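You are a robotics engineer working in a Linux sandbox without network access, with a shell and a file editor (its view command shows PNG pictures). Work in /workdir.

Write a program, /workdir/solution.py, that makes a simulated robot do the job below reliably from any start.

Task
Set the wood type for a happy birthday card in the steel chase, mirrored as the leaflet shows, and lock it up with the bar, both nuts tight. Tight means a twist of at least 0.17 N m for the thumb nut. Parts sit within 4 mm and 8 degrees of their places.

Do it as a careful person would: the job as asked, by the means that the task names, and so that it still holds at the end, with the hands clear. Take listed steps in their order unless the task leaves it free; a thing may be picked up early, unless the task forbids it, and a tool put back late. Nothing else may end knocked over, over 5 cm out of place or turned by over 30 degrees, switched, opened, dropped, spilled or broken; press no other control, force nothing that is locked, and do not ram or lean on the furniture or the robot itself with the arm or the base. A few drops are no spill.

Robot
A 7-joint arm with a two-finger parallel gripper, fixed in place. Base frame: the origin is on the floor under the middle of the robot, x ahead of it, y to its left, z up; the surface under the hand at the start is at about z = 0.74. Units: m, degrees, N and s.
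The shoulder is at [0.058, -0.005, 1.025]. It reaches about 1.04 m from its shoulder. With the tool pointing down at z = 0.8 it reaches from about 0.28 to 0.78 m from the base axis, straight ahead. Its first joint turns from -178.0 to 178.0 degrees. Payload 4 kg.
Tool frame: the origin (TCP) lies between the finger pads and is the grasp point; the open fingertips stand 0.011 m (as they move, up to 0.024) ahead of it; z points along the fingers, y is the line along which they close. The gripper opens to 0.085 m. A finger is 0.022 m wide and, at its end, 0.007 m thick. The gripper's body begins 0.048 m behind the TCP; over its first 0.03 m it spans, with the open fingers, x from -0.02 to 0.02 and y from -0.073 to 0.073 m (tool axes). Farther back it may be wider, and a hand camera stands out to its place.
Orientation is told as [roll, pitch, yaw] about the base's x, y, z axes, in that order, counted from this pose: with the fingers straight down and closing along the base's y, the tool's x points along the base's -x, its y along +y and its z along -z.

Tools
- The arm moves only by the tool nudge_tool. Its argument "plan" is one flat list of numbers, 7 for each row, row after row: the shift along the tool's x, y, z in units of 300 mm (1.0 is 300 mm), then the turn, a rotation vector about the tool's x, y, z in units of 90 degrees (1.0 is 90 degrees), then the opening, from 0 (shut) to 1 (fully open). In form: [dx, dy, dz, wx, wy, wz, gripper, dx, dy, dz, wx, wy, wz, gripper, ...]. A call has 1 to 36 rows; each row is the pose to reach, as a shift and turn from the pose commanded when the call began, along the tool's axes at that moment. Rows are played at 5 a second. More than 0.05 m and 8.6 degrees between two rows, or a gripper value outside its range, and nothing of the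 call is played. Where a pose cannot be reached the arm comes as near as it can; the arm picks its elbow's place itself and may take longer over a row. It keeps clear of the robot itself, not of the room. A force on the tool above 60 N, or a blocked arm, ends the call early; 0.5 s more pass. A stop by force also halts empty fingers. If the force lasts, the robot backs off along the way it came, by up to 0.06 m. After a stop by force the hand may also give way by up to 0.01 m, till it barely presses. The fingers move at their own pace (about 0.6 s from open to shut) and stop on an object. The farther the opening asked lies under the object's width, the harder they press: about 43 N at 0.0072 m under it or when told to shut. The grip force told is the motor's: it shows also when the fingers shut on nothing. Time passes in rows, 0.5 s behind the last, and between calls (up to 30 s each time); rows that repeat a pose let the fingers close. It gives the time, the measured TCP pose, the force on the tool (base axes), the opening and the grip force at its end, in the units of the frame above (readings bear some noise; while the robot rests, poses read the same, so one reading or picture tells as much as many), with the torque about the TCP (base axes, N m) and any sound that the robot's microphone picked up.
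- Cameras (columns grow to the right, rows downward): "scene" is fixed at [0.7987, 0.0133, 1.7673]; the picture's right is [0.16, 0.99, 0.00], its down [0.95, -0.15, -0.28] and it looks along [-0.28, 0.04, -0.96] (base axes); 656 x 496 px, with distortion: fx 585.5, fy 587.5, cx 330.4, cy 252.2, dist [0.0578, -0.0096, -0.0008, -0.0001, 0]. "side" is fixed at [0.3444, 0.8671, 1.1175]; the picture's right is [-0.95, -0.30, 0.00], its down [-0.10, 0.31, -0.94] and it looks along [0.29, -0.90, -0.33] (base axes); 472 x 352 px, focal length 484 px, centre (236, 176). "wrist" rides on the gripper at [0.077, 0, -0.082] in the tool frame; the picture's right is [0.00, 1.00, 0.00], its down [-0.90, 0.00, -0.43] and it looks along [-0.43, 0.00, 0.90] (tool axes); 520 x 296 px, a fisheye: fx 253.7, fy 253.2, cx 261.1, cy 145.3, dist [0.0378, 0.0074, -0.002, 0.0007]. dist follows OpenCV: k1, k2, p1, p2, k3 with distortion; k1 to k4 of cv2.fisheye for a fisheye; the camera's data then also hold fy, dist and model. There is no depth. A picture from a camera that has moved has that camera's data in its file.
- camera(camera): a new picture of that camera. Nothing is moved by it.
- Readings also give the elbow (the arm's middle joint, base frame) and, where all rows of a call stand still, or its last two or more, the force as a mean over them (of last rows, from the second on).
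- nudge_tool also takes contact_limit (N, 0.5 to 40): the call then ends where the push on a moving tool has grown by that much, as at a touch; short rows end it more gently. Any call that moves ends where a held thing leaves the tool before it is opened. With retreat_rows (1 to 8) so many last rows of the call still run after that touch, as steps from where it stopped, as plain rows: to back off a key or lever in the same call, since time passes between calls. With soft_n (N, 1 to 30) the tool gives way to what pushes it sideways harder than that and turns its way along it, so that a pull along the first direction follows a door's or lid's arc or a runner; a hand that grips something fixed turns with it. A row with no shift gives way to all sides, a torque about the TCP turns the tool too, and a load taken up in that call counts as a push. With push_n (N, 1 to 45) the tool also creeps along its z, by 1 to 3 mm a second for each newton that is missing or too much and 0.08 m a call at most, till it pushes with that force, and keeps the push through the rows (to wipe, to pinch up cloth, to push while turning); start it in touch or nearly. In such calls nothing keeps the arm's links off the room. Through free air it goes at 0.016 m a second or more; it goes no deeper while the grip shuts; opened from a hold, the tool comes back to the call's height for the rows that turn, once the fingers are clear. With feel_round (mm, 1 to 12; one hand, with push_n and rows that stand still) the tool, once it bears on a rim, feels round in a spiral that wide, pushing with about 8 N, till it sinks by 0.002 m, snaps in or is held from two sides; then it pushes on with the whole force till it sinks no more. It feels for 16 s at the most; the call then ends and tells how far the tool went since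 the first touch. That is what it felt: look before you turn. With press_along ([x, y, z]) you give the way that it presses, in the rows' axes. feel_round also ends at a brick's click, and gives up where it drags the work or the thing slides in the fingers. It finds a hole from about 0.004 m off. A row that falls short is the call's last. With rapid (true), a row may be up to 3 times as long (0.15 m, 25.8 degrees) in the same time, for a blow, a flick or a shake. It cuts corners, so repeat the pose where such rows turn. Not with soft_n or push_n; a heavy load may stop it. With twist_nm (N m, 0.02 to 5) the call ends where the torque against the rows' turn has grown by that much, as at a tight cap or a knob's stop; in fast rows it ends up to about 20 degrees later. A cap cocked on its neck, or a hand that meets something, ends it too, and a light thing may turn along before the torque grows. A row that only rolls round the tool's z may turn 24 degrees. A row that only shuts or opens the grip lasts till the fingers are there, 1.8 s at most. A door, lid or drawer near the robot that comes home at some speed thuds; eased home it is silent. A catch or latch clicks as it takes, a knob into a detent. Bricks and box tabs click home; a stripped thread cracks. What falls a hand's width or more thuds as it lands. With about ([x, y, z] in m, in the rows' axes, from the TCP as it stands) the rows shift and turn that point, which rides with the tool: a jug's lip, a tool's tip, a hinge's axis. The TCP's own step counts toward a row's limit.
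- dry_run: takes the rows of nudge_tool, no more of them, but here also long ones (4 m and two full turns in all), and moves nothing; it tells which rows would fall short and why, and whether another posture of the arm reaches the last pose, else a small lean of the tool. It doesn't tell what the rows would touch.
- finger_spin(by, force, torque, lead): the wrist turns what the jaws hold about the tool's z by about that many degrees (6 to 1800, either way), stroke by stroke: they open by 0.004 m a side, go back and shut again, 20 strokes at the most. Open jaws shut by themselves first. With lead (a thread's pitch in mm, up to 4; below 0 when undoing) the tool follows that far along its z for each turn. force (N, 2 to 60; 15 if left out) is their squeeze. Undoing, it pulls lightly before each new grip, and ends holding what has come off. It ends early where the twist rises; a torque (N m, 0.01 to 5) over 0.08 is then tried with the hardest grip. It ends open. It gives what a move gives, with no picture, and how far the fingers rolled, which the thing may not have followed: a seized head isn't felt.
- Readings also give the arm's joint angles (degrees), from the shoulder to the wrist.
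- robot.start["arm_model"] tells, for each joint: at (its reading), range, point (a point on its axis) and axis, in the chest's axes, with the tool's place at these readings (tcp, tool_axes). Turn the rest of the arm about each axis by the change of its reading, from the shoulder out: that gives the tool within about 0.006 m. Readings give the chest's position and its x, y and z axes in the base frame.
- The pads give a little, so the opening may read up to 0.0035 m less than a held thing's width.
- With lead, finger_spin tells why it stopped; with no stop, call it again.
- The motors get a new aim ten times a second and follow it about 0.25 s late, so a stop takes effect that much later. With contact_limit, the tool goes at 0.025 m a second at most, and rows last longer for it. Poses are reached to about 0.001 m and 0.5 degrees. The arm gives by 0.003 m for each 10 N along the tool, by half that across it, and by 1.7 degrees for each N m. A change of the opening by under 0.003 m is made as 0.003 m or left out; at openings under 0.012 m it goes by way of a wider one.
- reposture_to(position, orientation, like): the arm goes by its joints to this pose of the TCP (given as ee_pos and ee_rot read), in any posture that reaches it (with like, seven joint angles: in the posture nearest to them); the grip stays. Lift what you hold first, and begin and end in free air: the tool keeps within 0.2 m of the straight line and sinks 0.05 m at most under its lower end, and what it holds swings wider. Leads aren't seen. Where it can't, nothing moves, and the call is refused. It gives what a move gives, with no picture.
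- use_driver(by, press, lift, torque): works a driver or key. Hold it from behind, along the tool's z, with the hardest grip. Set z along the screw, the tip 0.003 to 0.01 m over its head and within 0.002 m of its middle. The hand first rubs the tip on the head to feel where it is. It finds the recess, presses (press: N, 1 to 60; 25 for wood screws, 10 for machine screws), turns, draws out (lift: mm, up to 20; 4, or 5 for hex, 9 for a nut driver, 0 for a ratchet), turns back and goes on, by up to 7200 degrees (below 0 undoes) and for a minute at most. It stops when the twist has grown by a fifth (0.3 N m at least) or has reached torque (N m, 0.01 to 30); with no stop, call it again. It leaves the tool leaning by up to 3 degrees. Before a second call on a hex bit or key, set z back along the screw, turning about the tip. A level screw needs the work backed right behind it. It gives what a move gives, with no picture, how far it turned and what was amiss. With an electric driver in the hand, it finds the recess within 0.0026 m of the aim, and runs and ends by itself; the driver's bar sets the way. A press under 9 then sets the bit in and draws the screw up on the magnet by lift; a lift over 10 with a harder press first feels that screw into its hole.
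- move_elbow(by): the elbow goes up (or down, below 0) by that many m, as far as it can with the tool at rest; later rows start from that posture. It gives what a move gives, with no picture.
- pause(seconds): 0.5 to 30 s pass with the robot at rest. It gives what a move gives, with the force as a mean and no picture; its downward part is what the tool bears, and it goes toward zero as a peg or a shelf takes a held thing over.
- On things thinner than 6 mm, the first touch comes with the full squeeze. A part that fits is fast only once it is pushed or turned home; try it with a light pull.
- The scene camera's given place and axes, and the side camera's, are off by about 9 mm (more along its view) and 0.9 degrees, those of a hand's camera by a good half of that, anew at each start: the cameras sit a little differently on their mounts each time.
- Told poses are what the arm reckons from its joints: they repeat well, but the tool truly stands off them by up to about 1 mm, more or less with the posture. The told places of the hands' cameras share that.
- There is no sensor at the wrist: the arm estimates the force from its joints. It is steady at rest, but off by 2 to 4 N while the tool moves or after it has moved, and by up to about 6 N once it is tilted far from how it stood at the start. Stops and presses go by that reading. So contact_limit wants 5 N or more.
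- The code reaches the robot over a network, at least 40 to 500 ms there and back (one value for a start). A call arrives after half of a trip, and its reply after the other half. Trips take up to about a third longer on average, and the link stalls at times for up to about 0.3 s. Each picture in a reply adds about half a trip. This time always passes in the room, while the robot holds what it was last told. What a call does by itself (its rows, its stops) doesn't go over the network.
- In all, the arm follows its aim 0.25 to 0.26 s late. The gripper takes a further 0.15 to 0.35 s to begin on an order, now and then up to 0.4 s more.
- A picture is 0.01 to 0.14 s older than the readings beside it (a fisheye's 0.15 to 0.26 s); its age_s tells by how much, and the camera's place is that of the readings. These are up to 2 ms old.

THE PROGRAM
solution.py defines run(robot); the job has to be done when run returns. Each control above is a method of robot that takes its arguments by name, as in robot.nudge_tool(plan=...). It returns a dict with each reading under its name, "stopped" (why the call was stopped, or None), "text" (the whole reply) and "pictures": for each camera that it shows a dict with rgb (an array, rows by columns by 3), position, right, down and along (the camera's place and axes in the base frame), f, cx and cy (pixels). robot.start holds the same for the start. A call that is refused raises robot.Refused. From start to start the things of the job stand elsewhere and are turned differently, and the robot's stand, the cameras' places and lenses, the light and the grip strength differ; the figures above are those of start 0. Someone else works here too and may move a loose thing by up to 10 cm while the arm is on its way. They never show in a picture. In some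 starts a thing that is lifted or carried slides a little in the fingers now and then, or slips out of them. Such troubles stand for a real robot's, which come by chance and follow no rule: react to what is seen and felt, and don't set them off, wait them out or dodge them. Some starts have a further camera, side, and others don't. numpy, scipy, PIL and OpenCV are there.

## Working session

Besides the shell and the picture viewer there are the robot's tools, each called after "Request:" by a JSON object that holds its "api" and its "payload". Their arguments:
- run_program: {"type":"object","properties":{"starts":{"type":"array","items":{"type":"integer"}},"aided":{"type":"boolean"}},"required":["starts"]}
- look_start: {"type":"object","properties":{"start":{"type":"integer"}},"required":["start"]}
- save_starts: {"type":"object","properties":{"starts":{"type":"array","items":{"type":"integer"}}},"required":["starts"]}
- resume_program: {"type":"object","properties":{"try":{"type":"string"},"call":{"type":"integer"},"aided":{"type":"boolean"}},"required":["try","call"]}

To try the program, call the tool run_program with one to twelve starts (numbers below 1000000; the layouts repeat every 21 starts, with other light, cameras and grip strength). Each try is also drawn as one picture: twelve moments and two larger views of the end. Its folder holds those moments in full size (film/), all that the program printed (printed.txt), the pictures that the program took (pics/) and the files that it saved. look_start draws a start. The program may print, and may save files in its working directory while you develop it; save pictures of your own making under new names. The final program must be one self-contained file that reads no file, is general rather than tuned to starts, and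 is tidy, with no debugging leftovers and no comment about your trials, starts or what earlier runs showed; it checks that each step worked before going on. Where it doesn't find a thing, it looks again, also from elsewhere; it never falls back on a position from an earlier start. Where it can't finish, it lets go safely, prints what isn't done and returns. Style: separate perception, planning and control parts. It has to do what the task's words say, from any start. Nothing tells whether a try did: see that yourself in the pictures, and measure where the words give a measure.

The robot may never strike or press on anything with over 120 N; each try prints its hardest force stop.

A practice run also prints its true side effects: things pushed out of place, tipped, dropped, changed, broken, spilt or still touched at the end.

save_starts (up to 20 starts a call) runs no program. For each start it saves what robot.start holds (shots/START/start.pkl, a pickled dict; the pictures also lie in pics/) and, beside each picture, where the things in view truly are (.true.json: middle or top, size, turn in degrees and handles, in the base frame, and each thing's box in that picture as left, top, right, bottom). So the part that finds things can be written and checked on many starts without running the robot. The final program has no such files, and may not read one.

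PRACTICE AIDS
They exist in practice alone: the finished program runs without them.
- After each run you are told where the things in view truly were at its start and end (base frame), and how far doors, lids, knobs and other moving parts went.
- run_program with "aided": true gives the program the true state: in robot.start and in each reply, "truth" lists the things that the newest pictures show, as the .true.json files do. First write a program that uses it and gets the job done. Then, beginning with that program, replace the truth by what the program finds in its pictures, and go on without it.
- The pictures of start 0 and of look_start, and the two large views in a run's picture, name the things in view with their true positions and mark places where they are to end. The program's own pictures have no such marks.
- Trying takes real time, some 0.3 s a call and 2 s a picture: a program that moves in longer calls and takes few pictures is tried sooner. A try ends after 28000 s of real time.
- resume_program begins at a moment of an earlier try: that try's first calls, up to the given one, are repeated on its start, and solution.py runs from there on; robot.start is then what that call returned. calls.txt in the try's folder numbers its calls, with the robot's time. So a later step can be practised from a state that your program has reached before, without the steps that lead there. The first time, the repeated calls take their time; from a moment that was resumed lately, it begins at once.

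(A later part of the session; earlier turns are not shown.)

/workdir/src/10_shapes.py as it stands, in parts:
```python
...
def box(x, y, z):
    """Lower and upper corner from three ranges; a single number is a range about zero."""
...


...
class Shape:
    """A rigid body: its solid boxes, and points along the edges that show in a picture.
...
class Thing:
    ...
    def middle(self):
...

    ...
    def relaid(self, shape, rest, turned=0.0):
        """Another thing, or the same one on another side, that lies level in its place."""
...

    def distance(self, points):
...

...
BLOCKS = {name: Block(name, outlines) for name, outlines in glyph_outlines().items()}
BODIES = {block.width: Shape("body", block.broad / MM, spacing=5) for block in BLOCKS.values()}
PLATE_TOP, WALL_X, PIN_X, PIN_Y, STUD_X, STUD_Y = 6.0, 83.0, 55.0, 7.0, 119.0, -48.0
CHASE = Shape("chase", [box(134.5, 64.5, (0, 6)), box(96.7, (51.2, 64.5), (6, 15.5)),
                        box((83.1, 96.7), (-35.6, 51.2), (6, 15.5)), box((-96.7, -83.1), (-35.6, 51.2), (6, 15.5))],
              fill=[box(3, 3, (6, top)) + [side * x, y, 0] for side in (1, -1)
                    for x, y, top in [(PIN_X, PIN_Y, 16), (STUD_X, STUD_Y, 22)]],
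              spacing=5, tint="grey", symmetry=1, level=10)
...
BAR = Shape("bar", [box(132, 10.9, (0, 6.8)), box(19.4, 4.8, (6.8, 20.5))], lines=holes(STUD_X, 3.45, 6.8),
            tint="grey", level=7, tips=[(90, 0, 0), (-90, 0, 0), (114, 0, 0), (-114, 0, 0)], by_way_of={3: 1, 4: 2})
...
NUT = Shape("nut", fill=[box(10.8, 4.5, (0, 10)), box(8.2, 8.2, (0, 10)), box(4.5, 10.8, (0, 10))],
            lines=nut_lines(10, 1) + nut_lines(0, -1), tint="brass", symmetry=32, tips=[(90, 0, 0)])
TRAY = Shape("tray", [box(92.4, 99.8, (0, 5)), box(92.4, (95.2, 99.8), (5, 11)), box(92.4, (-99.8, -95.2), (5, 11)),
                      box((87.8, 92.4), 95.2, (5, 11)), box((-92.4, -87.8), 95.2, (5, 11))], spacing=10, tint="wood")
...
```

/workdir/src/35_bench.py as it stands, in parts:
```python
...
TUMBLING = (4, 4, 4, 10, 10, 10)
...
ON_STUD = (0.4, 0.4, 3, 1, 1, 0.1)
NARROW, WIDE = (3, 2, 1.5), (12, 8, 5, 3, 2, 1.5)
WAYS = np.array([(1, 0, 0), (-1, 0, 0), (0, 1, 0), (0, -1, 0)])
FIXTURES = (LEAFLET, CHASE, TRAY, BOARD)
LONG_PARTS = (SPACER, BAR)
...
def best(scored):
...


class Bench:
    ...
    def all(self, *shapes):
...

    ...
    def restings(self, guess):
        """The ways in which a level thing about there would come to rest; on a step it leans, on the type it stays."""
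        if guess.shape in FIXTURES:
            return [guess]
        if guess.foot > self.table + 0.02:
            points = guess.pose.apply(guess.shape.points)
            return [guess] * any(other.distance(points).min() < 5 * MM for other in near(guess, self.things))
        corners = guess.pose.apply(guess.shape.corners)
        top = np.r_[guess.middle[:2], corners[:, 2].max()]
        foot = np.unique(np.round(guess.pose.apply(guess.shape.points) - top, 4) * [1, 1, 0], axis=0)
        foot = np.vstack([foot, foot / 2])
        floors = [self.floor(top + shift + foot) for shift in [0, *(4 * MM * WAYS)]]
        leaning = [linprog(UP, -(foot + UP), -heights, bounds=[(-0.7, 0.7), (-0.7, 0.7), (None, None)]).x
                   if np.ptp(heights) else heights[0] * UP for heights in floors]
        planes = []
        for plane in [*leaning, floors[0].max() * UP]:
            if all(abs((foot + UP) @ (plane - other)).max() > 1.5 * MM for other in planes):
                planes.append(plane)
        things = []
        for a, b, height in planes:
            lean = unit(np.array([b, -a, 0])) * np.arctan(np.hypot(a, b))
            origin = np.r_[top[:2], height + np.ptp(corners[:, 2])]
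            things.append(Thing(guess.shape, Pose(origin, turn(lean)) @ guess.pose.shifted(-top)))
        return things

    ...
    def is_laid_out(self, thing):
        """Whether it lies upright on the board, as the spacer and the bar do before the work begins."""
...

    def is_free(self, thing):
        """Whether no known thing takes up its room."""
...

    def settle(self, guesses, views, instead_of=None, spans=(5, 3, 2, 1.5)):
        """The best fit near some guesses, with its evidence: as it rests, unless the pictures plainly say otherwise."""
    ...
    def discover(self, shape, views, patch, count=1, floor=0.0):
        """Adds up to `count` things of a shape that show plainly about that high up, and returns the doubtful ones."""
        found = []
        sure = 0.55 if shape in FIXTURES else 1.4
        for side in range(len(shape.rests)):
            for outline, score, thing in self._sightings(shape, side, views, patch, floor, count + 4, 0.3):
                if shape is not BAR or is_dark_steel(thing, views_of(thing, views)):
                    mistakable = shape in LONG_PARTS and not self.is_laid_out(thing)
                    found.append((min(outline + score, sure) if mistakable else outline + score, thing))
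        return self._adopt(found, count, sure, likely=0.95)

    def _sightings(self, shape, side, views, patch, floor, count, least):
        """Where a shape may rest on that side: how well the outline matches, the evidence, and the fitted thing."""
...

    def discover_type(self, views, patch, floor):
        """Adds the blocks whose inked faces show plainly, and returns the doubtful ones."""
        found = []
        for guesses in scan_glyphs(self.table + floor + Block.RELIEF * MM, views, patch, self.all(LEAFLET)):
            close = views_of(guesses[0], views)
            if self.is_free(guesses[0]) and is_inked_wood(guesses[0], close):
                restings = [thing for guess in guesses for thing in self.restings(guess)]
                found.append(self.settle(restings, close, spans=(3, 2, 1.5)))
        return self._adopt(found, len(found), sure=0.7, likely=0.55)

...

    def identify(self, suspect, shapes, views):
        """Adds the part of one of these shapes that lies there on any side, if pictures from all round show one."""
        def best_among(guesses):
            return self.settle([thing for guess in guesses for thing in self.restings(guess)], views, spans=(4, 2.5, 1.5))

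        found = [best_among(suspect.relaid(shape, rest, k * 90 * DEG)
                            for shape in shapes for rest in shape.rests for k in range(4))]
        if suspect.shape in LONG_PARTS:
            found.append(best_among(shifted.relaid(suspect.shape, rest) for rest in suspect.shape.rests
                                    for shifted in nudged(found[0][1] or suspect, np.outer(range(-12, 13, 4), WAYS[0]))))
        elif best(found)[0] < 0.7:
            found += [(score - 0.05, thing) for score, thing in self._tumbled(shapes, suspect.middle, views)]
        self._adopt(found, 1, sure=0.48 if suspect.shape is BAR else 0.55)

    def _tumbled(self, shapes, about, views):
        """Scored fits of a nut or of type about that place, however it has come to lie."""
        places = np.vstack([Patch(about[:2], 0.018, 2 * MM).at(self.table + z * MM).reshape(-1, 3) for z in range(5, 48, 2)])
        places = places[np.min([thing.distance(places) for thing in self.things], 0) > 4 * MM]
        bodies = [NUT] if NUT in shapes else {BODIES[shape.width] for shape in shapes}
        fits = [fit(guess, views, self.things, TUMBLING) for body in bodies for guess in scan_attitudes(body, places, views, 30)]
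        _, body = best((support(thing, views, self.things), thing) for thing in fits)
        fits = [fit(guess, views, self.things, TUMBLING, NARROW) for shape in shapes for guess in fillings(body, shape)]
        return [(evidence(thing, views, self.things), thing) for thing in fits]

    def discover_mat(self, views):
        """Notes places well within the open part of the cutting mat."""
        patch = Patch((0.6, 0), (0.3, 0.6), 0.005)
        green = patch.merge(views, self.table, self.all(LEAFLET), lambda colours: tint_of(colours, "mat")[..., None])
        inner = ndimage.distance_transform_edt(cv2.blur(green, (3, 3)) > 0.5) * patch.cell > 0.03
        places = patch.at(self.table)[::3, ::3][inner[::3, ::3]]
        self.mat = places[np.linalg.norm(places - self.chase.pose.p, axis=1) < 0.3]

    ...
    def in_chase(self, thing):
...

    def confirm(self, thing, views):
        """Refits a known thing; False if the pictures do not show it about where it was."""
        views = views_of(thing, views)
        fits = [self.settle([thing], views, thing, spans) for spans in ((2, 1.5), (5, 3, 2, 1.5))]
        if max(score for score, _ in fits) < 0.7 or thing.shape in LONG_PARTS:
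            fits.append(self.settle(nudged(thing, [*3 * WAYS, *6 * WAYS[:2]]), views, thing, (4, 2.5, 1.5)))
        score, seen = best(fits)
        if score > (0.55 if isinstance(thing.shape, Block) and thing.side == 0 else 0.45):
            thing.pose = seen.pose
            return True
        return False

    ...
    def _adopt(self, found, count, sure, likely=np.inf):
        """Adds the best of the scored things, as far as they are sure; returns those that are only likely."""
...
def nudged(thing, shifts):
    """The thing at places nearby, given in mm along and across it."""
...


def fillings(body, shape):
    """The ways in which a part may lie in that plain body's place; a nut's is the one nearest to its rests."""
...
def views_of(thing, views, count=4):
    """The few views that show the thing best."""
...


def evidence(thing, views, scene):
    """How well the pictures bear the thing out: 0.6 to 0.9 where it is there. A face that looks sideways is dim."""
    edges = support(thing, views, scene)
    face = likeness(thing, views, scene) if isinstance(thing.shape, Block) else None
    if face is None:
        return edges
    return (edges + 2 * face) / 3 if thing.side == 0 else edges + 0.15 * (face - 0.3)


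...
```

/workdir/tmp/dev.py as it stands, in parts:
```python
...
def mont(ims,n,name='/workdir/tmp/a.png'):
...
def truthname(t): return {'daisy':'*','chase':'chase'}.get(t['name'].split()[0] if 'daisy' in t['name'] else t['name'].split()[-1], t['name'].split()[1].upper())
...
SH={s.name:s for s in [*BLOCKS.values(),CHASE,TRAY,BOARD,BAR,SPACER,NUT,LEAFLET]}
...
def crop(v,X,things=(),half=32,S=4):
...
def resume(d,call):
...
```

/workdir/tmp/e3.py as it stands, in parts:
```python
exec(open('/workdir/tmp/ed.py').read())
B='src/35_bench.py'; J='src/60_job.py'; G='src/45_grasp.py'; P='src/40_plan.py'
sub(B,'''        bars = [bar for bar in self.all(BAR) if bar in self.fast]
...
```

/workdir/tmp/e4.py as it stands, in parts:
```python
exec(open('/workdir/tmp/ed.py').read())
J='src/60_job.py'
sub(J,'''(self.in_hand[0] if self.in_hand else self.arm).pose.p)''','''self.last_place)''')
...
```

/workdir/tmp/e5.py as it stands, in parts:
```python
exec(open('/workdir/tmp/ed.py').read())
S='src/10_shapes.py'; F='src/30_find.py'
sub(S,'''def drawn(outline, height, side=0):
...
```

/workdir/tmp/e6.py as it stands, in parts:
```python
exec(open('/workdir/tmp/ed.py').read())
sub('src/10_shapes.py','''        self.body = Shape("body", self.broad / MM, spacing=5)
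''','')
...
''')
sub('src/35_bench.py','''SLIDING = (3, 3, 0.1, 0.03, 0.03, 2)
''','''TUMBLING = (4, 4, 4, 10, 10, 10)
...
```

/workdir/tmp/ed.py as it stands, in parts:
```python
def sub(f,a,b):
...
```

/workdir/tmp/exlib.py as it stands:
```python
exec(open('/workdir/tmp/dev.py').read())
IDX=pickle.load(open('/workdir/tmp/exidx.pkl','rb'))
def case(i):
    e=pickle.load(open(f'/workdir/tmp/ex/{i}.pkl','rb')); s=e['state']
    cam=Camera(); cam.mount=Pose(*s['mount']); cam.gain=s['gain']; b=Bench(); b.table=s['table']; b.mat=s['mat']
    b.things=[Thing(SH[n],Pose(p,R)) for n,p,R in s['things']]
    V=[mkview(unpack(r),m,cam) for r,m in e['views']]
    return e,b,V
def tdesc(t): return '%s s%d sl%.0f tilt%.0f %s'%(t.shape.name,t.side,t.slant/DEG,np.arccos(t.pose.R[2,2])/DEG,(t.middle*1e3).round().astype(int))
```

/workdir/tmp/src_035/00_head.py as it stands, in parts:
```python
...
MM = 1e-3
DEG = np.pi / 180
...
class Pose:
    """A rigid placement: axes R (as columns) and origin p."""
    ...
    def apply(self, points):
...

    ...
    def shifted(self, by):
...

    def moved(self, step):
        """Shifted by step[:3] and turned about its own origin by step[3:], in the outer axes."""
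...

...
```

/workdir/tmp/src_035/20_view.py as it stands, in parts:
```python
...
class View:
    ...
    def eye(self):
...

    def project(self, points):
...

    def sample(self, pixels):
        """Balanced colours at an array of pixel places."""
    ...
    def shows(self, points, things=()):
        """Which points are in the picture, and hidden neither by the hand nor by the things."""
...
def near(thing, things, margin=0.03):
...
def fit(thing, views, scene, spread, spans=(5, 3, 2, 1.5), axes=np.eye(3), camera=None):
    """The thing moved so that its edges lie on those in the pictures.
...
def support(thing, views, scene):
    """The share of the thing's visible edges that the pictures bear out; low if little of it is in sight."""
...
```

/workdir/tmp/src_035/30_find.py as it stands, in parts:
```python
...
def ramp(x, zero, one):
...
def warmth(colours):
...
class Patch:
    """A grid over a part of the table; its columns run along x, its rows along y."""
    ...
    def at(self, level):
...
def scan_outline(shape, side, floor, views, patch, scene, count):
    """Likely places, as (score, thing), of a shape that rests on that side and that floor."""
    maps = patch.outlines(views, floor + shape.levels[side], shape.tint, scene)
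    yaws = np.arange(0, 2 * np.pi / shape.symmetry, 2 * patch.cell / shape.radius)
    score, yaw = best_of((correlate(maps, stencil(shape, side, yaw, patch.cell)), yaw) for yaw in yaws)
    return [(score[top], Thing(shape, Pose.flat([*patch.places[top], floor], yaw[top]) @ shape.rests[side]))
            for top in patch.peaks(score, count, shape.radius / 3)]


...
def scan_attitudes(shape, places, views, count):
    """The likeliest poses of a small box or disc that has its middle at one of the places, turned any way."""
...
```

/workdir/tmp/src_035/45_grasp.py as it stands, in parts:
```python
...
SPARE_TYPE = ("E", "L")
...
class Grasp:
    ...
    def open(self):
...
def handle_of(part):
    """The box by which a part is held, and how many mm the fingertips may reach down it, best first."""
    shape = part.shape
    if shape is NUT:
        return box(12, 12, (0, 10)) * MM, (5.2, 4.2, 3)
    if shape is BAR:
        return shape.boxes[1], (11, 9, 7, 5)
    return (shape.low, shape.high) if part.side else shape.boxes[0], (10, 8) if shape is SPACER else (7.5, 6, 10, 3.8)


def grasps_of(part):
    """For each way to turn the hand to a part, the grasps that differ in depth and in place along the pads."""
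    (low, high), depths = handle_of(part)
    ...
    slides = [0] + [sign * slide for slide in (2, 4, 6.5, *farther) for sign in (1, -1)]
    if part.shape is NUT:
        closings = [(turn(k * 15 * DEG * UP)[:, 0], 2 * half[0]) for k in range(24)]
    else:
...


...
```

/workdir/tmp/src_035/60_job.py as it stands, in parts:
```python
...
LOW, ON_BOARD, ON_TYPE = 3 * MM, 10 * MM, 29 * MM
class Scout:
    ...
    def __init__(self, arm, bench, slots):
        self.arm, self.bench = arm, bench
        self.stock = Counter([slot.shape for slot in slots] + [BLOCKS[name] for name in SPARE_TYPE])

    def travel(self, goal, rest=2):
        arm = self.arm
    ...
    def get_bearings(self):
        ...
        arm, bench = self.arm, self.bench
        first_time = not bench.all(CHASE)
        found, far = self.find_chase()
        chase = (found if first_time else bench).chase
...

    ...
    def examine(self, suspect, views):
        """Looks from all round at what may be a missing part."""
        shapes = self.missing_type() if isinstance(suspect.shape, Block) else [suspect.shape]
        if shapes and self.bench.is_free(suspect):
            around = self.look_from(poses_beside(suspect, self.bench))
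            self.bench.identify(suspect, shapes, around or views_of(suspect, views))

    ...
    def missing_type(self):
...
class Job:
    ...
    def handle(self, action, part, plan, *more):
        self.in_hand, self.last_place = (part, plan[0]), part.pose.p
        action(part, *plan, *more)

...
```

```bash
cd /workdir; cat tmp/t11_?.txt | grep -E 'ERR|Error'; echo; cat tmp/t11_?.txt | awk '$5 ~ /^c0\.[5-9]/ || $0 ~ /new [1-9]/ || $0 ~ /old \[\(/' | sort -k5 | sed -e 's/_start/_/' -e 's/| near//' -e 's/free //' | cut -d' ' -f1-3,5- | cut -c1-125 | awk '{ if ($4<"c0.70") print }'; cat tmp/t11_?.txt | awk '$5>="c0.70"' | grep -vE ' [0-3]mm' | cut -c1-140
```

```text
21 029_43 5 c0.25 e0.25 A s1 sl2 tilt92 [423 342 774]  A 22mm 180 | new 0 old [('A', 5)]
34 029_46 5 c0.29 e0.29 * s2 sl11 tilt100 [ 420 -346  775]  E 947mm 0 | new 0 old [('*', 5)]
101 030_44 5 c0.29 e0.39 L s0 sl43 tilt43 [ 658 -275  773] TAKEN  H 65mm 0 | new 0 old [('L', 0)]
23 029_44 5 c0.30 e0.30 nut s1 sl12 tilt78 [ 658 -156  756]  Y 57mm 0 | new 0 old [('nut', 0)]
108 030_48 5 c0.30 e0.34 * s5 sl28 tilt152 [581 125 780] TAKEN  * 20mm 27 | new 0 old [('*', 5)]
98 030_44 5 c0.31 e0.31 Y s2 sl12 tilt79 [ 420 -271  764] TAKEN  Y 12mm 0 | new 0 old [('Y', 0)]
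45 029_46 5 c0.31 e0.36 * s2 sl49 tilt117 [517 -32 745]  E 907mm 0 | new 0 old [('A', 0)]
24 029_44 5 c0.31 e0.41 L s0 sl44 tilt44 [ 657 -275  774] TAKEN  H 66mm 0 | new 0 old [('L', 0)]
148 034_49 5 c0.32 e0.32 R s1 sl41 tilt84 [448 311 767] TAKEN  R 16mm 0 | new 0 old [('R', 0)]
30 029_45 5 c0.33 e0.33 H s2 sl9 tilt86 [ 464 -286  771]  H 19mm 0 | new 0 old [('H', 0)]
72 030_43 5 c0.34 e0.34 T s1 sl17 tilt73 [420 347 768]  T 16mm 0 | new 0 old [('T', 0)]
147 034_49 5 c0.35 e0.35 R s1 sl17 tilt105 [581 -20 774]  R 18mm 90 | new 1 old [('R', 1)]
100 030_44 5 c0.35 e0.35 R s2 sl6 tilt84 [ 542 -206  775]  R 18mm 0 | new 0 old [('R', 0)]
130 034_44 5 c0.35 e0.35 nut s1 sl11 tilt79 [ 657 -149  755]  Y 60mm 0 | new 0 old [('nut', 0)]
237 034_55 5 c0.36 e0.40 D s1 sl25 tilt82 [543  83 773] TAKEN  D 15mm 0 | new 0 old [('D', 0)]
145 034_49 5 c0.37 e0.37 A s2 sl14 tilt101 [450 317 764] TAKEN  A 13mm 90 | new 0 old [('A', 2)]
282 035_44 5 c0.37 e0.41 H s4 sl20 tilt104 [566 -39 750] TAKEN  A 10mm 0 | new 2 old []
283 035_44 5 c0.38 e0.42 H s3 sl16 tilt105 [565 -41 753] TAKEN  A 7mm 0 | new 3 old []
323 035_44 5 c0.39 e0.39 A s1 sl12 tilt102 [519 -22 776]  T 23mm 0 | new 2 old []
132 034_46 5 c0.39 e0.39 A s2 sl28 tilt81 [531 -40 766] TAKEN  A 15mm 0 | new 0 old [('A', 0)]
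271 035_44 5 c0.42 e0.42 P s3 sl15 tilt92 [566   0 756]  P 3mm 0 | new 2 old []
317 035_44 5 c0.42 e0.47 P s5 sl15 tilt165 [567  -8 760]  P 10mm 0 | new 2 old []
272 035_44 5 c0.43 e0.48 * s5 sl3 tilt177 [570  44 755]  * 5mm 0 | new 3 old []
263 035_44 5 c0.43 e0.48 * s5 sl4 tilt176 [571  43 754]  * 6mm 0 | new 2 old []
266 035_44 5 c0.44 e0.48 * s5 sl5 tilt175 [571  44 754]  * 6mm 0 | new 2 old []
281 035_44 5 c0.44 e0.49 H s2 sl15 tilt104 [564 -85 759]  * 7mm 0 | new 2 old []
111 030_48 5 c0.45 e0.49 Y s1 sl4 tilt86 [572 170 741]  Y 20mm 90 | new 0 old [('Y', 2)]
335 035_44 5 c0.45 e0.50 P s5 sl15 tilt165 [567  -9 760]  P 11mm 0 | new 3 old []
220 034_55 5 c0.50 e0.50 I s1 sl25 tilt65 [ 555 -242  748]  B 34mm 0 | new 0 old []
223 034_55 5 c0.50 e0.50 I s2 sl12 tilt102 [612  33 757] TAKEN  * 21mm 0 | new 0 old []
497 035_55 5 c0.50 e0.55 P s2 sl9 tilt93 [736 306 741] TAKEN  I 35mm 0 | new 0 old []
5 027_31 5 c0.51 e0.51 A s2 sl21 tilt69 [560  46 772]  A 14mm 0 | new 0 old [('A', 0)]
40 029_46 5 c0.51 e0.56 H s1 sl12 tilt102 [533  72 742]  E 916mm 0 | new 0 old []
363 035_52 5 c0.52 e0.56 T s5 sl26 tilt154 [ 568 -123  745]  R 56mm 0 | new 0 old []
355 035_45 5 c0.55 e0.55 nut s1 sl1 tilt89 [ 669 -124  753]  * 48mm 0 | new 0 old []
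403 035_52 5 c0.56 e0.56 T s1 sl7 tilt97 [568  23 777]  H 20mm 0 | new 0 old []
222 034_55 4 c0.57 e0.61 I s5 sl28 tilt152 [770   0 742] TAKEN  * 183mm 0 | new 0 old []
240 035_44 5 c0.59 e0.63 Y s5 sl1 tilt179 [652   0 758]  Y 1mm 180 | new 1 old [('Y', 5)]
71 030_43 5 c0.59 e0.64 T s5 sl1 tilt179 [605 314 757]  T 0mm 180 | new 1 old [('T', 5)]
402 035_52 5 c0.60 e0.64 T s1 sl25 tilt115 [ 581 -125  745]  R 50mm 0 | new 0 old []
477 035_55 5 c0.65 e0.69 P s5 sl22 tilt158 [562 342 760]  P 2mm 156 | new 1 old []
498 035_55 5 c0.67 e0.72 P s5 sl22 tilt158 [562 342 759]  P 2mm 156 | new 1 old []
244 035_44 5 c0.68 e0.68 B s1 sl0 tilt90 [ 538 -224  757]  B 1mm 90 | new 1 old [('B', 1)]
225 034_55 5 c0.69 e0.69 I s2 sl1 tilt91 [707 343 751]  I 0mm 90 | new 1 old []
112 030_start48 5 2.5s c0.83 e0.83 nut s0 sl2 tilt2 [556 115 752] free | near * 44mm 0 | new 0 old [('nut', 0)]
182 034_start52 5 2.5s c0.83 e0.83 nut s1 sl45 tilt45 [420 138 766] free | near Y 60mm 23 | new 0 old []
354 035_start45 5 2.2s c0.81 e0.81 nut s0 sl1 tilt1 [480 134 745] free | near Y 140mm 0 | new 0 old [('nut', 0)]
```

```bash
cd /workdir; cat tmp/t11_?.txt | grep ' nut ' | sort -k5 | tail -8 | cut -c1-100; cat > tmp/e7.py <<'EOF'
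exec(open('/workdir/tmp/ed.py').read())
s=open('src/35_bench.py').read()
a=s.index('    def identify('); b=s.index('    def discover_mat(')
s=s[:a]+'''    def identify(self, suspect, shapes, views):
        """Adds the part of one of these shapes that lies about there, if pictures from all round show one."""
        found = self._lying(suspect, views) if suspect.shape in LONG_PARTS else self._tumbled(suspect, shapes, views)
        self._adopt([found], 1, sure={BAR: 0.48, NUT: 0.5}.get(suspect.shape, 0.57))

    def _lying(self, suspect, views):
        """The best fit of a long part about there, on any of its sides, with its evidence."""
        def best_among(guesses):
            return self.settle([thing for guess in guesses for thing in self.restings(guess)], views, spans=MIDDLING)

        shape = suspect.shape
        found = best_among(suspect.relaid(shape, rest, k * 90 * DEG) for rest in shape.rests for k in range(4))
        along = nudged(found[1] or suspect, np.outer(range(-12, 13, 4), WAYS[0]))
        return best([found, best_among(shifted.relaid(shape, rest) for rest in shape.rests for shifted in along)])

    def _tumbled(self, suspect, shapes, views):
        """The best fit of a nut or of type about there, however it has come to lie, with its evidence."""
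        scene, patch = self.things, Patch(suspect.middle[:2], 0.018, 2 * MM)
        places = np.vstack([patch.at(self.table + z * MM).reshape(-1, 3) for z in range(5, 48, 2)])
        places = places[np.min([thing.distance(places) for thing in scene], 0) > 4 * MM]
        bodies = [fit(guess, views, scene, TUMBLING) for body in {BODIES[shape] for shape in shapes}
                  for guess in scan_attitudes(body, places, views, 30)]
        _, body = best((support(body, views, scene) * (body.foot > self.table - 3 * MM and self.is_free(body)), body)
                       for body in bodies)
        fits = [fit(guess, views, scene, TUMBLING, NARROW) for shape in shapes for guess in fillings(body, shape)]
        _, thing = best((evidence(thing, views, scene, by_letter=False), thing) for thing in fits)
        return evidence(thing, views, scene) * (thing.foot > self.table - 3 * MM), thing

'''+s[b:]
open('src/35_bench.py','w').write(s)
sub('src/35_bench.py','NARROW, WIDE = (3, 2, 1.5), (12, 8, 5, 3, 2, 1.5)','NARROW, MIDDLING, WIDE = (3, 2, 1.5), (4, 2.5, 1.5), (12, 8, 5, 3, 2, 1.5)')
sub('src/35_bench.py','views, thing, (4, 2.5, 1.5)))','views, thing, MIDDLING))')
sub('src/35_bench.py','''def evidence(thing, views, scene):
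    """How well the pictures bear the thing out: 0.6 to 0.9 where it is there. A face that looks sideways is dim."""''','''def evidence(thing, views, scene, by_letter=True):
    """How well the pictures bear the thing out: 0.6 to 0.9 where it is there. Upright type counts by its letter."""''')
sub('src/35_bench.py','if thing.side == 0 else edges + 0.15','if thing.side == 0 and by_letter else edges + 0.15')
sub('src/10_shapes.py','''BODIES = {block.width: Shape("body", block.broad / MM, spacing=5) for block in BLOCKS.values()}
''','')
sub('src/10_shapes.py','''TRAY = Shape(''','''BLANKS = {block.width: Shape("blank", block.broad / MM, spacing=5) for block in BLOCKS.values()}
BODIES = {NUT: NUT, **{block: BLANKS[block.width] for block in BLOCKS.values()}}
TRAY = Shape(''')
EOF
python tmp/e7.py; cat > tmp/t12.py <<'EOF'
exec(open('/workdir/tmp/exlib.py').read())
ims=[]
for i in map(int,sys.argv[1:]):
    e,b,V=case(i); sh=SH[e['name']]
    if e['res']!='[]': sh=SH[eval(e['res'])[0][0]]
    if e['new'] and isinstance(sh,Block): sh=SH[truthname(e['new'][0])]
    b.things=[t for t in b.things if not(t.shape is sh and np.linalg.norm(t.middle-e['X'])<0.04)]
    s,f=b._tumbled(Thing(sh,Pose(e['X']-sh.middle)),[sh],V)
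    tr=min(e['truth'] or [dict(name='letter e block',centre=[0,0,0],tilt=0)],key=lambda t:np.linalg.norm(f.middle-t['centre']))
    print(i,'e%.2f'%s,tdesc(f),b.is_free(f),'| near',truthname(tr),'%.0fmm'%(np.linalg.norm(f.middle-tr['centre'])*1e3),tr['tilt'],'old',e['res'][:40],flush=True)
    ims+=[crop(v,f.middle,[f],36,2) for v in (V+V)[:3]]
mont(ims,6)
EOF
timeout 500 python -u tmp/t12.py 21 34 101 23 108 98 45 148 30 72 147 100 237 145 132 111 5 403 402 363
```

```text
23 029_start44 5 2.3s c0.30 e0.30 nut s1 sl12 tilt78 [ 658 -156  756] free | near Y 57mm 0 | new 0 o
130 034_start44 5 2.4s c0.35 e0.35 nut s1 sl11 tilt79 [ 657 -149  755] free | near Y 60mm 0 | new 0 
355 035_start45 5 2.4s c0.55 e0.55 nut s1 sl1 tilt89 [ 669 -124  753] free | near * 48mm 0 | new 0 o
354 035_start45 5 2.2s c0.81 e0.81 nut s0 sl1 tilt1 [480 134 745] free | near Y 140mm 0 | new 0 old 
112 030_start48 5 2.5s c0.83 e0.83 nut s0 sl2 tilt2 [556 115 752] free | near * 44mm 0 | new 0 old [
182 034_start52 5 2.5s c0.83 e0.83 nut s1 sl45 tilt45 [420 138 766] free | near Y 60mm 23 | new 0 ol
21 e0.84 A s5 sl0 tilt180 [422 343 752] True | near A 1mm 180 old [('A', 5)]
34 e0.84 * s5 sl0 tilt180 [ 420 -346  751] True | near E 927mm 0 old [('*', 5)]
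101 e0.75 L s0 sl1 tilt1 [ 659 -275  757] True | near H 64mm 0 old [('L', 0)]
23 e0.75 nut s0 sl1 tilt1 [ 645 -153  746] True | near Y 70mm 0 old [('nut', 0)]
108 e0.80 * s0 sl26 tilt26 [571 119 763] True | near * 1mm 27 old [('*', 5)]
98 e0.80 Y s0 sl0 tilt0 [ 420 -270  752] True | near Y 1mm 0 old [('Y', 0)]
45 e0.74 A s0 sl1 tilt1 [535 -38 752] True | near E 924mm 0 old [('A', 0)]
148 e0.75 R s0 sl0 tilt0 [449 314 752] True | near R 0mm 0 old [('R', 0)]
30 e0.76 H s0 sl1 tilt1 [ 465 -285  752] True | near H 1mm 0 old [('H', 0)]
72 e0.77 T s0 sl0 tilt0 [421 345 751] True | near T 1mm 0 old [('T', 0)]
147 e0.88 R s1 sl0 tilt90 [579 -24 757] True | near R 0mm 90 old [('R', 1)]
100 e0.80 R s0 sl1 tilt1 [ 542 -207  757] True | near R 1mm 0 old [('R', 0)]
237 e0.81 D s0 sl1 tilt1 [544  79 757] True | near D 1mm 0 old [('D', 0)]
145 e0.78 A s2 sl0 tilt90 [450 315 751] True | near A 1mm 90 old [('A', 2)]
132 e0.72 A s0 sl1 tilt1 [528 -42 752] True | near A 0mm 0 old [('A', 0)]
111 e0.80 Y s2 sl0 tilt90 [571 153 751] True | near Y 1mm 90 old [('Y', 2)]
5 e0.78 A s0 sl2 tilt2 [557  47 756] True | near A 2mm 0 old [('A', 0)]
403 e0.56 T s1 sl7 tilt97 [568  23 777] True | near H 20mm 0 old []
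402 e0.00 T s1 sl46 tilt107 [ 569 -150  753] True | near R 32mm 0 old []
363 e0.34 T s1 sl13 tilt95 [ 569 -127  761] True | near R 51mm 0 old []
```

View /workdir/tmp/a.png

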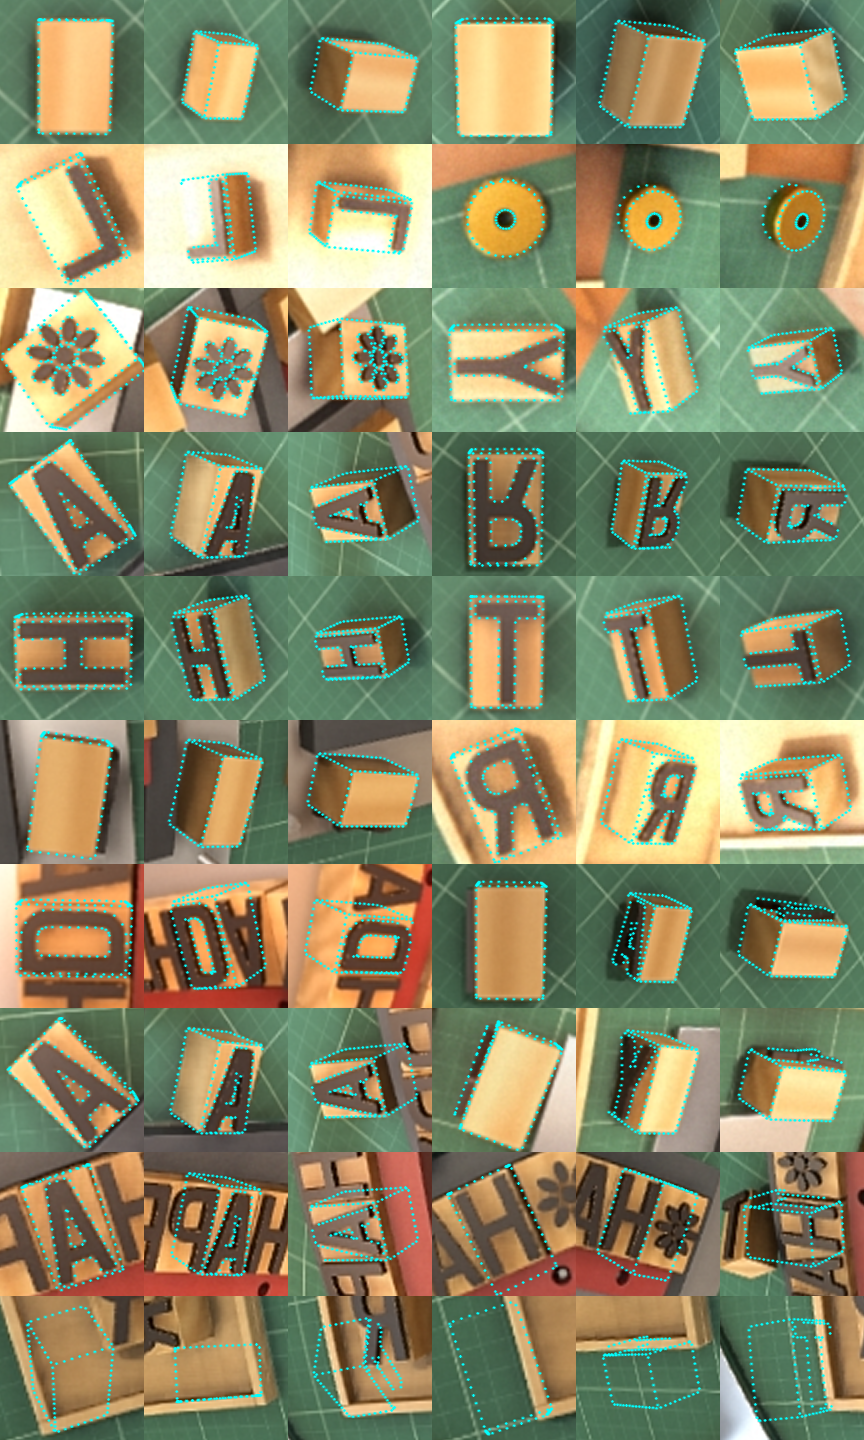

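```bash
cd /workdir; cat > tmp/e8.py <<'EOF'
exec(open('/workdir/tmp/ed.py').read())
sub('src/30_find.py','yaws = np.arange(0, 2 * np.pi / shape.symmetry, 2 * patch.cell / shape.radius)','yaws = np.arange(0, 2 * np.pi / (2 if side else shape.symmetry), 2 * patch.cell / shape.radius)')
sub('src/45_grasp.py','return box(12, 12, (0, 10)) * MM, (5.2, 4.2, 3)','return box(12, 2 if part.side else 12, (0, 10)) * MM, (5.2, 4.2, 3)')
sub('src/45_grasp.py','''    if part.shape is NUT:
        closings''','''    if part.shape is NUT and part.side == 0:
        closings''')
sub('src/35_bench.py','''            points = guess.pose.apply(guess.shape.points)
            return [guess] * any(other.distance(points).min() < 5 * MM for other in near(guess, self.things))
''','''            points = guess.pose.apply(guess.shape.points)
            borne = any(other.distance(points).min() < 5 * MM for other in near(guess, self.things))
            return [guess] if borne or self.in_chase(guess) else []
''')
sub('src/35_bench.py','''        found = []
        sure = 0.55 if shape in FIXTURES else 1.4
''','''        found = []
        sure = 0.55 if shape in FIXTURES else 1.4
''')
sub('src/35_bench.py','''                    mistakable = shape in LONG_PARTS and not self.is_laid_out(thing)
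''','''                    mistakable = not self.is_laid_out(thing) if shape in LONG_PARTS else side > 0
''')
sub('src/35_bench.py','return self._adopt(found, len(found), sure=0.7, likely=0.55)','return self._adopt(found, len(found), sure=0.7 if floor < 0.02 else 1, likely=0.55)')
sub('src/60_job.py','''        self.stock = Counter([slot.shape for slot in slots] + [BLOCKS[name] for name in SPARE_TYPE])
''','''        self.stock = Counter([slot.shape for slot in slots] + [BLOCKS[name] for name in SPARE_TYPE])
        self.examined = []
''')
sub('src/60_job.py','''        """Looks from all round at what may be a missing part."""
        shapes = self.missing_type() if isinstance(suspect.shape, Block) else [suspect.shape]
        if shapes and self.bench.is_free(suspect):
''','''        """Looks from all round at what may be a missing part, unless that has been done since anything last moved."""
        shapes = self.missing_type() if isinstance(suspect.shape, Block) else [suspect.shape]
        points = suspect.pose.apply(suspect.shape.points)
        if any(other.shape in shapes and other.distance(points).mean() < 3 * MM for other in self.examined):
            return
        if shapes and self.bench.is_free(suspect):
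            self.examined.append(suspect)
''')
sub('src/60_job.py','''        first_time = not bench.all(CHASE)
''','''        first_time, self.examined = not bench.all(CHASE), []
''')
sub('src/60_job.py','''        self.in_hand, self.last_place = (part, plan[0]), part.pose.p
''','''        self.in_hand, self.last_place, self.scout.examined = (part, plan[0]), part.pose.p, []
''')
EOF
python tmp/e8.py; . tmp/show.sh; grep -n "nut" runs/035_start45/trace.txt | sed -n 1,40p | cut -c1-200; sed -n 60,90p tmp/dev.py
```

```text
4:known chase leaflet tray tray board bar spacer nut nut E T I D A Y * A L Y H P P H B * R | missing [] table 740.5
282:== #568 t1014 the left nut
283:   confirm nut True 0.76 moved 0.1 -0.0 0.0 0.0 0.0 0.0 
289:   missing ['nut']
291:== #590 t1055 the left nut
292:   confirm nut True 0.87 moved -0.4 0.0 -0.0 -0.0 0.0 -4.4 
298:   adopt [('nut', 0, '0', '577.3 -152.0 751.4')] ['1.68', '0.85', '0.56', '0.55'] doubt []
300:   missing ['nut']
302:== #613 t1099 the left nut
303:   confirm nut True 0.76 moved -0.5 -0.1 0.0 -0.0 0.0 0.0 slot 232.1 35.9 -7.1 -0.1 -0.0 -88.7
315:   confirm nut True 0.84 moved -0.2 -0.3 0.0 0.0 -0.0 0.0 
319:   adopt [('nut', 0, '0', '480.0 133.8 745.4')] ['0.81'] doubt []
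320:   examined nut 479.8 134.7 745.0 5 -> [('nut', 0)]
328:   adopt [('nut', 0, '0', '480.1 133.4 745.2')] ['1.69', '0.69'] doubt []
330:known chase leaflet spacer * Y P P A H * Y A D H T R I B bar tray tray board nut E L | missing ['nut'] table 740.3
331:   missing ['nut']
333:== #718 t1284 the left nut
334:   confirm nut True 0.83 moved -0.1 -0.0 0.0 0.0 -0.0 0.0 
341:   confirm nut True 0.61 moved 0.1 -0.1 0.0 -0.0 0.0 0.0 slot 0.1 0.1 6.0 0.0 -0.0 -60.0
342:== #730 t1309 the left nut
366:== #873 t1506 the right nut
388:known chase leaflet spacer * Y P P A H * Y A D H T R I B bar nut tray tray board E L | missing ['nut'] table 740.4
389:   missing ['nut']
391:== #1031 t1753 the right nut
398:   adopt [] ['1.11'] doubt ['nut']
399:   examined nut 668.1 -125.3 745.4 5 -> []
413:known chase leaflet spacer * Y P P A H * Y A D H T R I B bar nut tray tray board E L | missing ['nut'] table 740.4
414:   missing ['nut']
416:== #1199 t2016 the right nut
423:   adopt [] ['1.12'] doubt ['nut']
424:   examined nut 667.4 -123.8 745.4 5 -> []
438:known chase leaflet spacer * Y P P A H * Y A D H T R I B bar nut tray tray board E L | missing ['nut'] table 740.4
439:   missing ['nut']
441:== #1368 t2279 the right nut
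449:   adopt [] ['1.06'] doubt ['nut']
450:   examined nut 667.4 -123.7 745.4 5 -> []
464:known chase leaflet spacer * Y P P A H * Y A D H T R I B bar nut tray tray board E L | missing ['nut'] table 740.4
465:   missing ['nut']
467:== #1537 t2543 the right nut
475:   adopt [] ['1.03'] doubt ['nut']
        return call
def truthname(t): return {'daisy':'*','chase':'chase'}.get(t['name'].split()[0] if 'daisy' in t['name'] else t['name'].split()[-1], t['name'].split()[1].upper())
def compare(things,V):
    T={(t['name'],tuple(t['centre'])):t for v in V for t in v.truth}.values(); out=[];used=set()
    for t in T:
        if 'chase' in t['name']: continue
        c=[x for x in things if isinstance(x.shape,Block) and np.linalg.norm(x.middle-t['centre'])<0.008]
        if not c: out.append('MISS '+truthname(t)); continue
        x=c[0]; used.add(id(x)); e=(x.middle-t['centre'])/MM; dy=wrap(x.pose.yaw-t['yaw']*DEG)/DEG
        if x.shape.reversible or t['tilt']: dy=(dy+90)%180-90
        if x.shape.name!=truthname(t) or abs(e).max()>1.3 or abs(dy)>1.5: out.append('%s~%s %s %.1f'%(truthname(t),x.shape.name,e.round(1),dy))
    return out,[x.shape.name for x in things if isinstance(x.shape,Block) and id(x) not in used]
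SH={s.name:s for s in [*BLOCKS.values(),CHASE,TRAY,BOARD,BAR,SPACER,NUT,LEAFLET]}
def state(s):
    th,p,R,g,tb=pickle.load(open(f'/workdir/tmp/state{s}.pkl','rb')); cam=Camera(); cam.mount=Pose(p,R); cam.gain=g; b=Bench(); b.table=tb
    b.things=[Thing(SH[n],Pose(p,R)) for n,p,R in th]; return cam,b,logviews(loadlog(f'011_start{s}'),cam)
def crop(v,X,things=(),half=32,S=4):
    u=v.project(np.array(X,float)); im=drawv(v,things,S); im=cv2.copyMakeBorder(im,*[400]*4,cv2.BORDER_CONSTANT); c=np.clip((u*S+400).astype(int),200,[im.shape[1]-200,im.shape[0]-200])
    return im[c[1]-half*S:c[1]+half*S,c[0]-half*S:c[0]+half*S]
def bestviews(V,X,n):
    X=np.array(X,float); return sorted([v for v in V if v.shows(X[None])[0]],key=lambda v:np.linalg.norm(v.eye.p-X))[:n]
def resume(d,call):
    s=pickle.load(open(f'/workdir/runs/{d}/states.pkl','rb'))[call]; cam=Camera(); cam.mount=Pose(*s['mount']); cam.gain=s['gain']; b=Bench(); b.table=s['table']; b.mat=s['mat']
    b.things=[Thing(SH[n],Pose(p,R)) for n,p,R in s['things']]; return cam,b,logviews(loadlog(d),cam)
```

```bash
cd /workdir; cat > tmp/t13.py <<'EOF'
exec(open('/workdir/tmp/dev.py').read())
cam,b,V=resume('035_start45',1031)
X=np.array([0.669,-0.124,0.753])
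V=[v for v in V if 760<v.call<1200]
ims=[]
for i in range(0,len(V)-2):
    G=V[i:i+3]
    if G[2].call-G[0].call>6 or not(0.2<G[0].eye.p[2]-0.75<0.3) or np.linalg.norm(G[1].eye.p[:2]-X[:2])>0.25: continue
    if abs(G[0].hand.R-G[2].hand.R).max()>0.05: continue
    patch=Patch(X[:2],0.15,1.3*MM); out=[]
    for side in (0,1):
        out+=[(side,round(o,2),round(s,2),int(np.linalg.norm(t.middle-X)*1e3),t.side) for o,s,t in b._sightings(NUT,side,G,patch,LOW,5,0.3)]
    print(G[0].call,int(np.linalg.norm(G[1].eye.p[:2]-X[:2])*1e3),out)
    ims+=[crop(v,X,[],24,3) for v in G]
mont(ims[:36],9)
EOF
timeout 550 python -u tmp/t13.py | sed 's/np.float[0-9]*(\([-0-9.]*\))/\1/g' | cut -c1-250
```

```text
869 78 [(0, 0.32, 0.14, 107, 0), (0, 0.31, 0.13, 110, 0), (1, 0.74, 0.83, 191, 1), (1, 0.73, 0.64, 169, 1), (1, 0.71, 0.2, 131, 1)]
871 155 [(1, 0.74, 0.23, 142, 1), (1, 0.74, 0.42, 182, 1), (1, 0.71, 0.7, 165, 1)]
875 235 [(1, 0.48, 0.39, 188, 1), (1, 0.4, 0.5, 181, 1)]
881 227 [(1, 0.53, 0.82, 169, 1), (1, 0.48, 0.79, 199, 1), (1, 0.42, 0.16, 187, 1), (1, 0.36, 0.49, 175, 1)]
893 125 [(1, 0.67, 0.39, 154, 1), (1, 0.66, 0.53, 198, 1), (1, 0.66, 0.52, 157, 1)]
895 189 [(1, 0.67, 0.33, 155, 1), (1, 0.65, 0.51, 159, 1), (1, 0.6, 0.26, 145, 1)]
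897 182 [(0, 0.5, 0.48, 8, 0), (0, 0.5, 0.4, 10, 0), (1, 1.14, 0.53, 7, 1)]
899 201 [(0, 0.5, 0.48, 8, 0), (0, 0.5, 0.4, 10, 0), (1, 1.14, 0.53, 7, 1), (1, 0.74, 0.3, 155, 1)]
911 59 [(0, 0.54, 0.23, 8, 0), (1, 1.02, 0.53, 1, 1), (1, 0.72, 0.2, 150, 1), (1, 0.64, 0.3, 155, 1), (1, 0.64, 0.11, 148, 1), (1, 0.63, 0.54, 166, 1)]
917 189 [(0, 0.47, 0.3, 8, 0), (0, 0.41, 0.17, 43, 0), (0, 0.4, 0.18, 54, 0), (0, 0.38, 0.14, 108, 0), (0, 0.36, 0.13, 111, 0), (1, 0.92, 0.3, 12, 1), (1, 0.72, 0.44, 123, 1), (1, 0.71, 0.24, 41, 1), (1, 0.71, 0.45, 54, 1)]
929 159 [(0, 0.5, 0.33, 7, 0), (0, 0.38, 0.14, 123, 0), (1, 1.06, 0.55, 10, 1)]
941 190 [(0, 0.64, 0.36, 2, 0), (1, 0.97, 0.7, 2, 1), (1, 0.81, 0.32, 167, 1), (1, 0.79, 0.33, 149, 1), (1, 0.69, 0.18, 14, 1), (1, 0.67, 0.65, 115, 1)]
947 236 [(1, 0.72, 0.25, 97, 1), (1, 0.7, 0.3, 113, 1), (1, 0.68, 0.32, 89, 1), (1, 0.68, 0.44, 115, 1), (1, 0.67, 0.22, 74, 1)]
1007 208 [(0, 0.42, 0.35, 7, 0), (0, 0.36, 0.18, 51, 0), (0, 0.36, 0.16, 38, 0), (1, 1.05, 0.5, 9, 1), (1, 0.67, 0.28, 48, 1), (1, 0.64, 0.46, 120, 1), (1, 0.63, 0.5, 135, 1), (1, 0.62, 0.15, 126, 1)]
1013 128 [(0, 0.62, 0.33, 3, 0), (0, 0.32, 0.27, 155, 0), (1, 1.03, 0.66, 1, 1), (1, 0.75, 0.48, 153, 1)]
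1027 115 [(0, 0.5, 0.34, 5, 0), (1, 1.04, 0.59, 2, 1), (1, 0.7, 0.33, 149, 1)]
1029 235 [(0, 0.48, 0.45, 4, 0), (0, 0.37, 0.35, 3, 0), (1, 1.03, 0.54, 2, 1), (1, 0.72, 0.3, 135, 1), (1, 0.69, 0.48, 158, 1)]
1051 159 [(1, 0.74, 0.26, 158, 1), (1, 0.74, 0.26, 141, 1), (1, 0.74, 0.14, 52, 1)]
1053 245 [(0, 0.45, 0.42, 8, 0), (0, 0.42, 0.32, 10, 0), (1, 1.05, 0.59, 7, 1), (1, 0.74, 0.36, 56, 1)]
1055 200 [(0, 0.41, 0.35, 8, 0), (0, 0.41, 0.29, 10, 0), (1, 1.08, 0.58, 8, 1), (1, 0.67, 0.49, 164, 1), (1, 0.65, 0.52, 157, 1)]
1069 128 [(0, 0.51, 0.26, 9, 0), (1, 1.07, 0.56, 4, 1), (1, 0.73, 0.65, 133, 1)]
1075 125 [(0, 0.42, 0.18, 107, 0), (0, 0.4, 0.22, 111, 0), (0, 0.34, 0.1, 94, 0), (1, 0.79, 0.51, 158, 1), (1, 0.67, 0.8, 96, 1), (1, 0.66, 0.31, 148, 1), (1, 0.66, 0.39, 117, 1), (1, 0.62, 0.15, 97, 1)]
1087 92 [(0, 0.53, 0.34, 6, 0), (0, 0.34, 0.12, 47, 0), (1, 1.07, 0.57, 1, 1), (1, 0.84, 0.3, 54, 1), (1, 0.84, 0.33, 80, 1), (1, 0.79, 0.32, 68, 1)]
1099 216 [(0, 0.6, 0.33, 8, 0), (1, 1.08, 0.66, 2, 1), (1, 0.63, 0.29, 97, 1), (1, 0.61, 0.83, 162, 1), (1, 0.59, 0.23, 103, 1), (1, 0.57, 0.7, 122, 1)]
1105 227 [(0, 0.77, 0.4, 7, 0), (1, 0.86, 0.71, 1, 1), (1, 0.77, 0.31, 123, 1), (1, 0.77, 0.18, 9, 1), (1, 0.76, 0.19, 128, 1), (1, 0.75, 0.19, 119, 1)]
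1175 208 [(0, 0.41, 0.13, 125, 0), (0, 0.38, 0.28, 10, 0), (0, 0.36, 0.18, 51, 0), (1, 1.03, 0.56, 9, 1), (1, 0.69, 0.24, 95, 1), (1, 0.65, 0.46, 120, 1), (1, 0.65, 0.31, 128, 1)]
1181 128 [(0, 0.58, 0.32, 3, 0), (1, 1.05, 0.62, 1, 1), (1, 0.75, 0.74, 159, 1)]
1195 115 [(0, 0.48, 0.29, 8, 0), (1, 1.0, 0.66, 2, 1), (1, 0.66, 0.34, 149, 1)]
```

View /workdir/tmp/a.png

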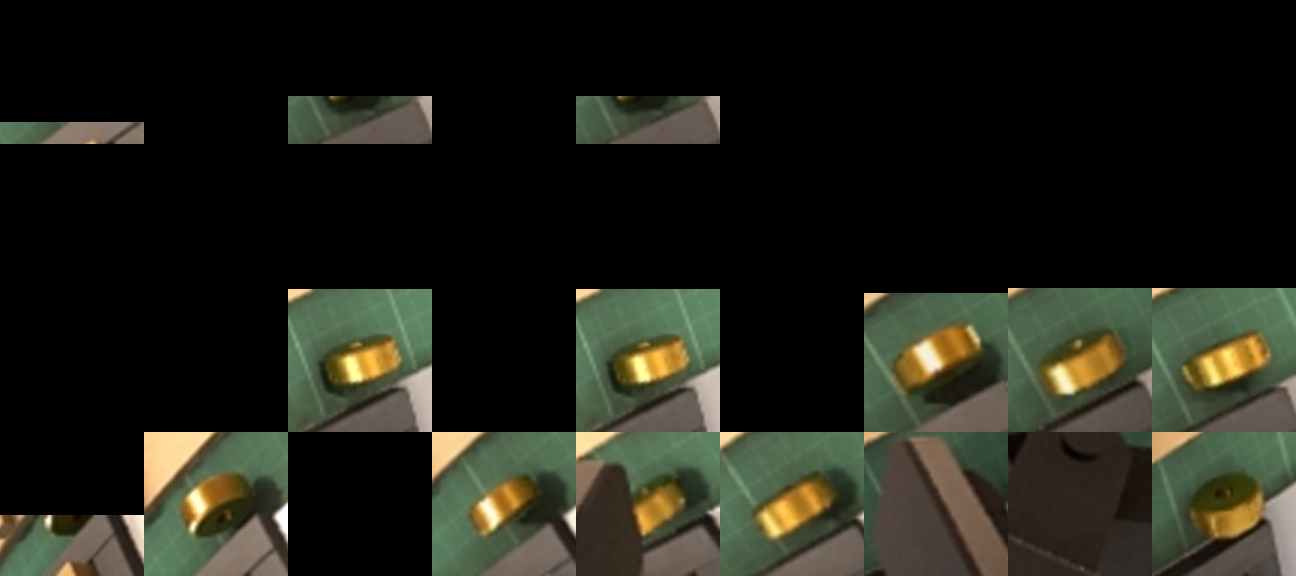

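```bash
cd /workdir; cat > tmp/t13.py <<'EOF'
exec(open('/workdir/tmp/dev.py').read())
cam,b,V=resume('035_start45',1031)
X=np.array([0.669,-0.124,0.753])
V=[v for v in V if 760<v.call<1110]
def gold(t,views):
    P=t.pose.apply(t.shape.middle+0.7*(t.shape.points[::3]-t.shape.middle))
    c=np.vstack([v.sample(v.project(P))[v.shows(P)] for v in views])
    if not len(c): return 0
    r,g,bb=c.T; return np.mean(ramp(warmth(c),0.5,0.62)*ramp((2*g-r-bb)/(r+g+20),-0.03,0.02))
T=[];F=[];ims=[]
for i in range(0,len(V)-2):
    G=V[i:i+3]
    if G[2].call-G[0].call>6 or not(0.2<G[0].eye.p[2]-0.75<0.3) or np.linalg.norm(G[1].eye.p[:2]-X[:2])>0.25: continue
    if abs(G[0].hand.R-G[2].hand.R).max()>0.05: continue
    patch=Patch(X[:2],0.15,1.3*MM)
    for o,s,t in b._sightings(NUT,1,G,patch,LOW,5,0.3):
        if o+s>0.95:
            g=gold(t,views_of(t,G)); true=np.linalg.norm(t.middle-X)<0.02
            (T if true else F).append((round(float(g),2),round(float(o+s),2)))
            if not true and g>0.2: ims.append(crop(views_of(t,G)[0],t.middle,[t],24,3))
print(sorted(T)); print(sorted(F))
mont(ims[:36],9)
EOF
timeout 550 python -u tmp/t13.py
```

```text
[(0.25, 1.21), (0.32, 0.95), (0.47, 1.67), (0.47, 1.67), (0.61, 1.55), (0.61, 1.64), (0.61, 1.65), (0.66, 1.57), (0.68, 1.63), (0.68, 1.69), (0.68, 1.73), (0.7, 1.63), (0.75, 1.55), (0.8, 1.6), (0.83, 1.64), (0.91, 1.67), (0.93, 1.57)]
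[(0.0, 0.97), (0.0, 0.98), (0.0, 0.99), (0.0, 1.03), (0.0, 1.04), (0.0, 1.05), (0.0, 1.09), (0.0, 1.1), (0.0, 1.16), (0.0, 1.16), (0.0, 1.17), (0.0, 1.17), (0.0, 1.17), (0.0, 1.19), (0.0, 1.27), (0.0, 1.27), (0.0, 1.3), (0.0, 1.35), (0.0, 1.46), (0.01, 0.97), (0.01, 1.06), (0.02, 1.13), (0.02, 1.16), (0.03, 1.01), (0.03, 1.14), (0.03, 1.38), (0.04, 1.11), (0.04, 1.16), (0.04, 1.18), (0.05, 0.95), (0.05, 1.32), (0.06, 1.17), (0.07, 1.09), (0.07, 1.12), (0.07, 1.23), (0.08, 0.95), (0.1, 1.12), (0.1, 1.56), (0.11, 1.0), (0.12, 1.41), (0.12, 1.44), (0.13, 1.36), (0.14, 1.13), (0.16, 1.16), (0.17, 1.02), (0.22, 1.0), (0.24, 1.0)]
```

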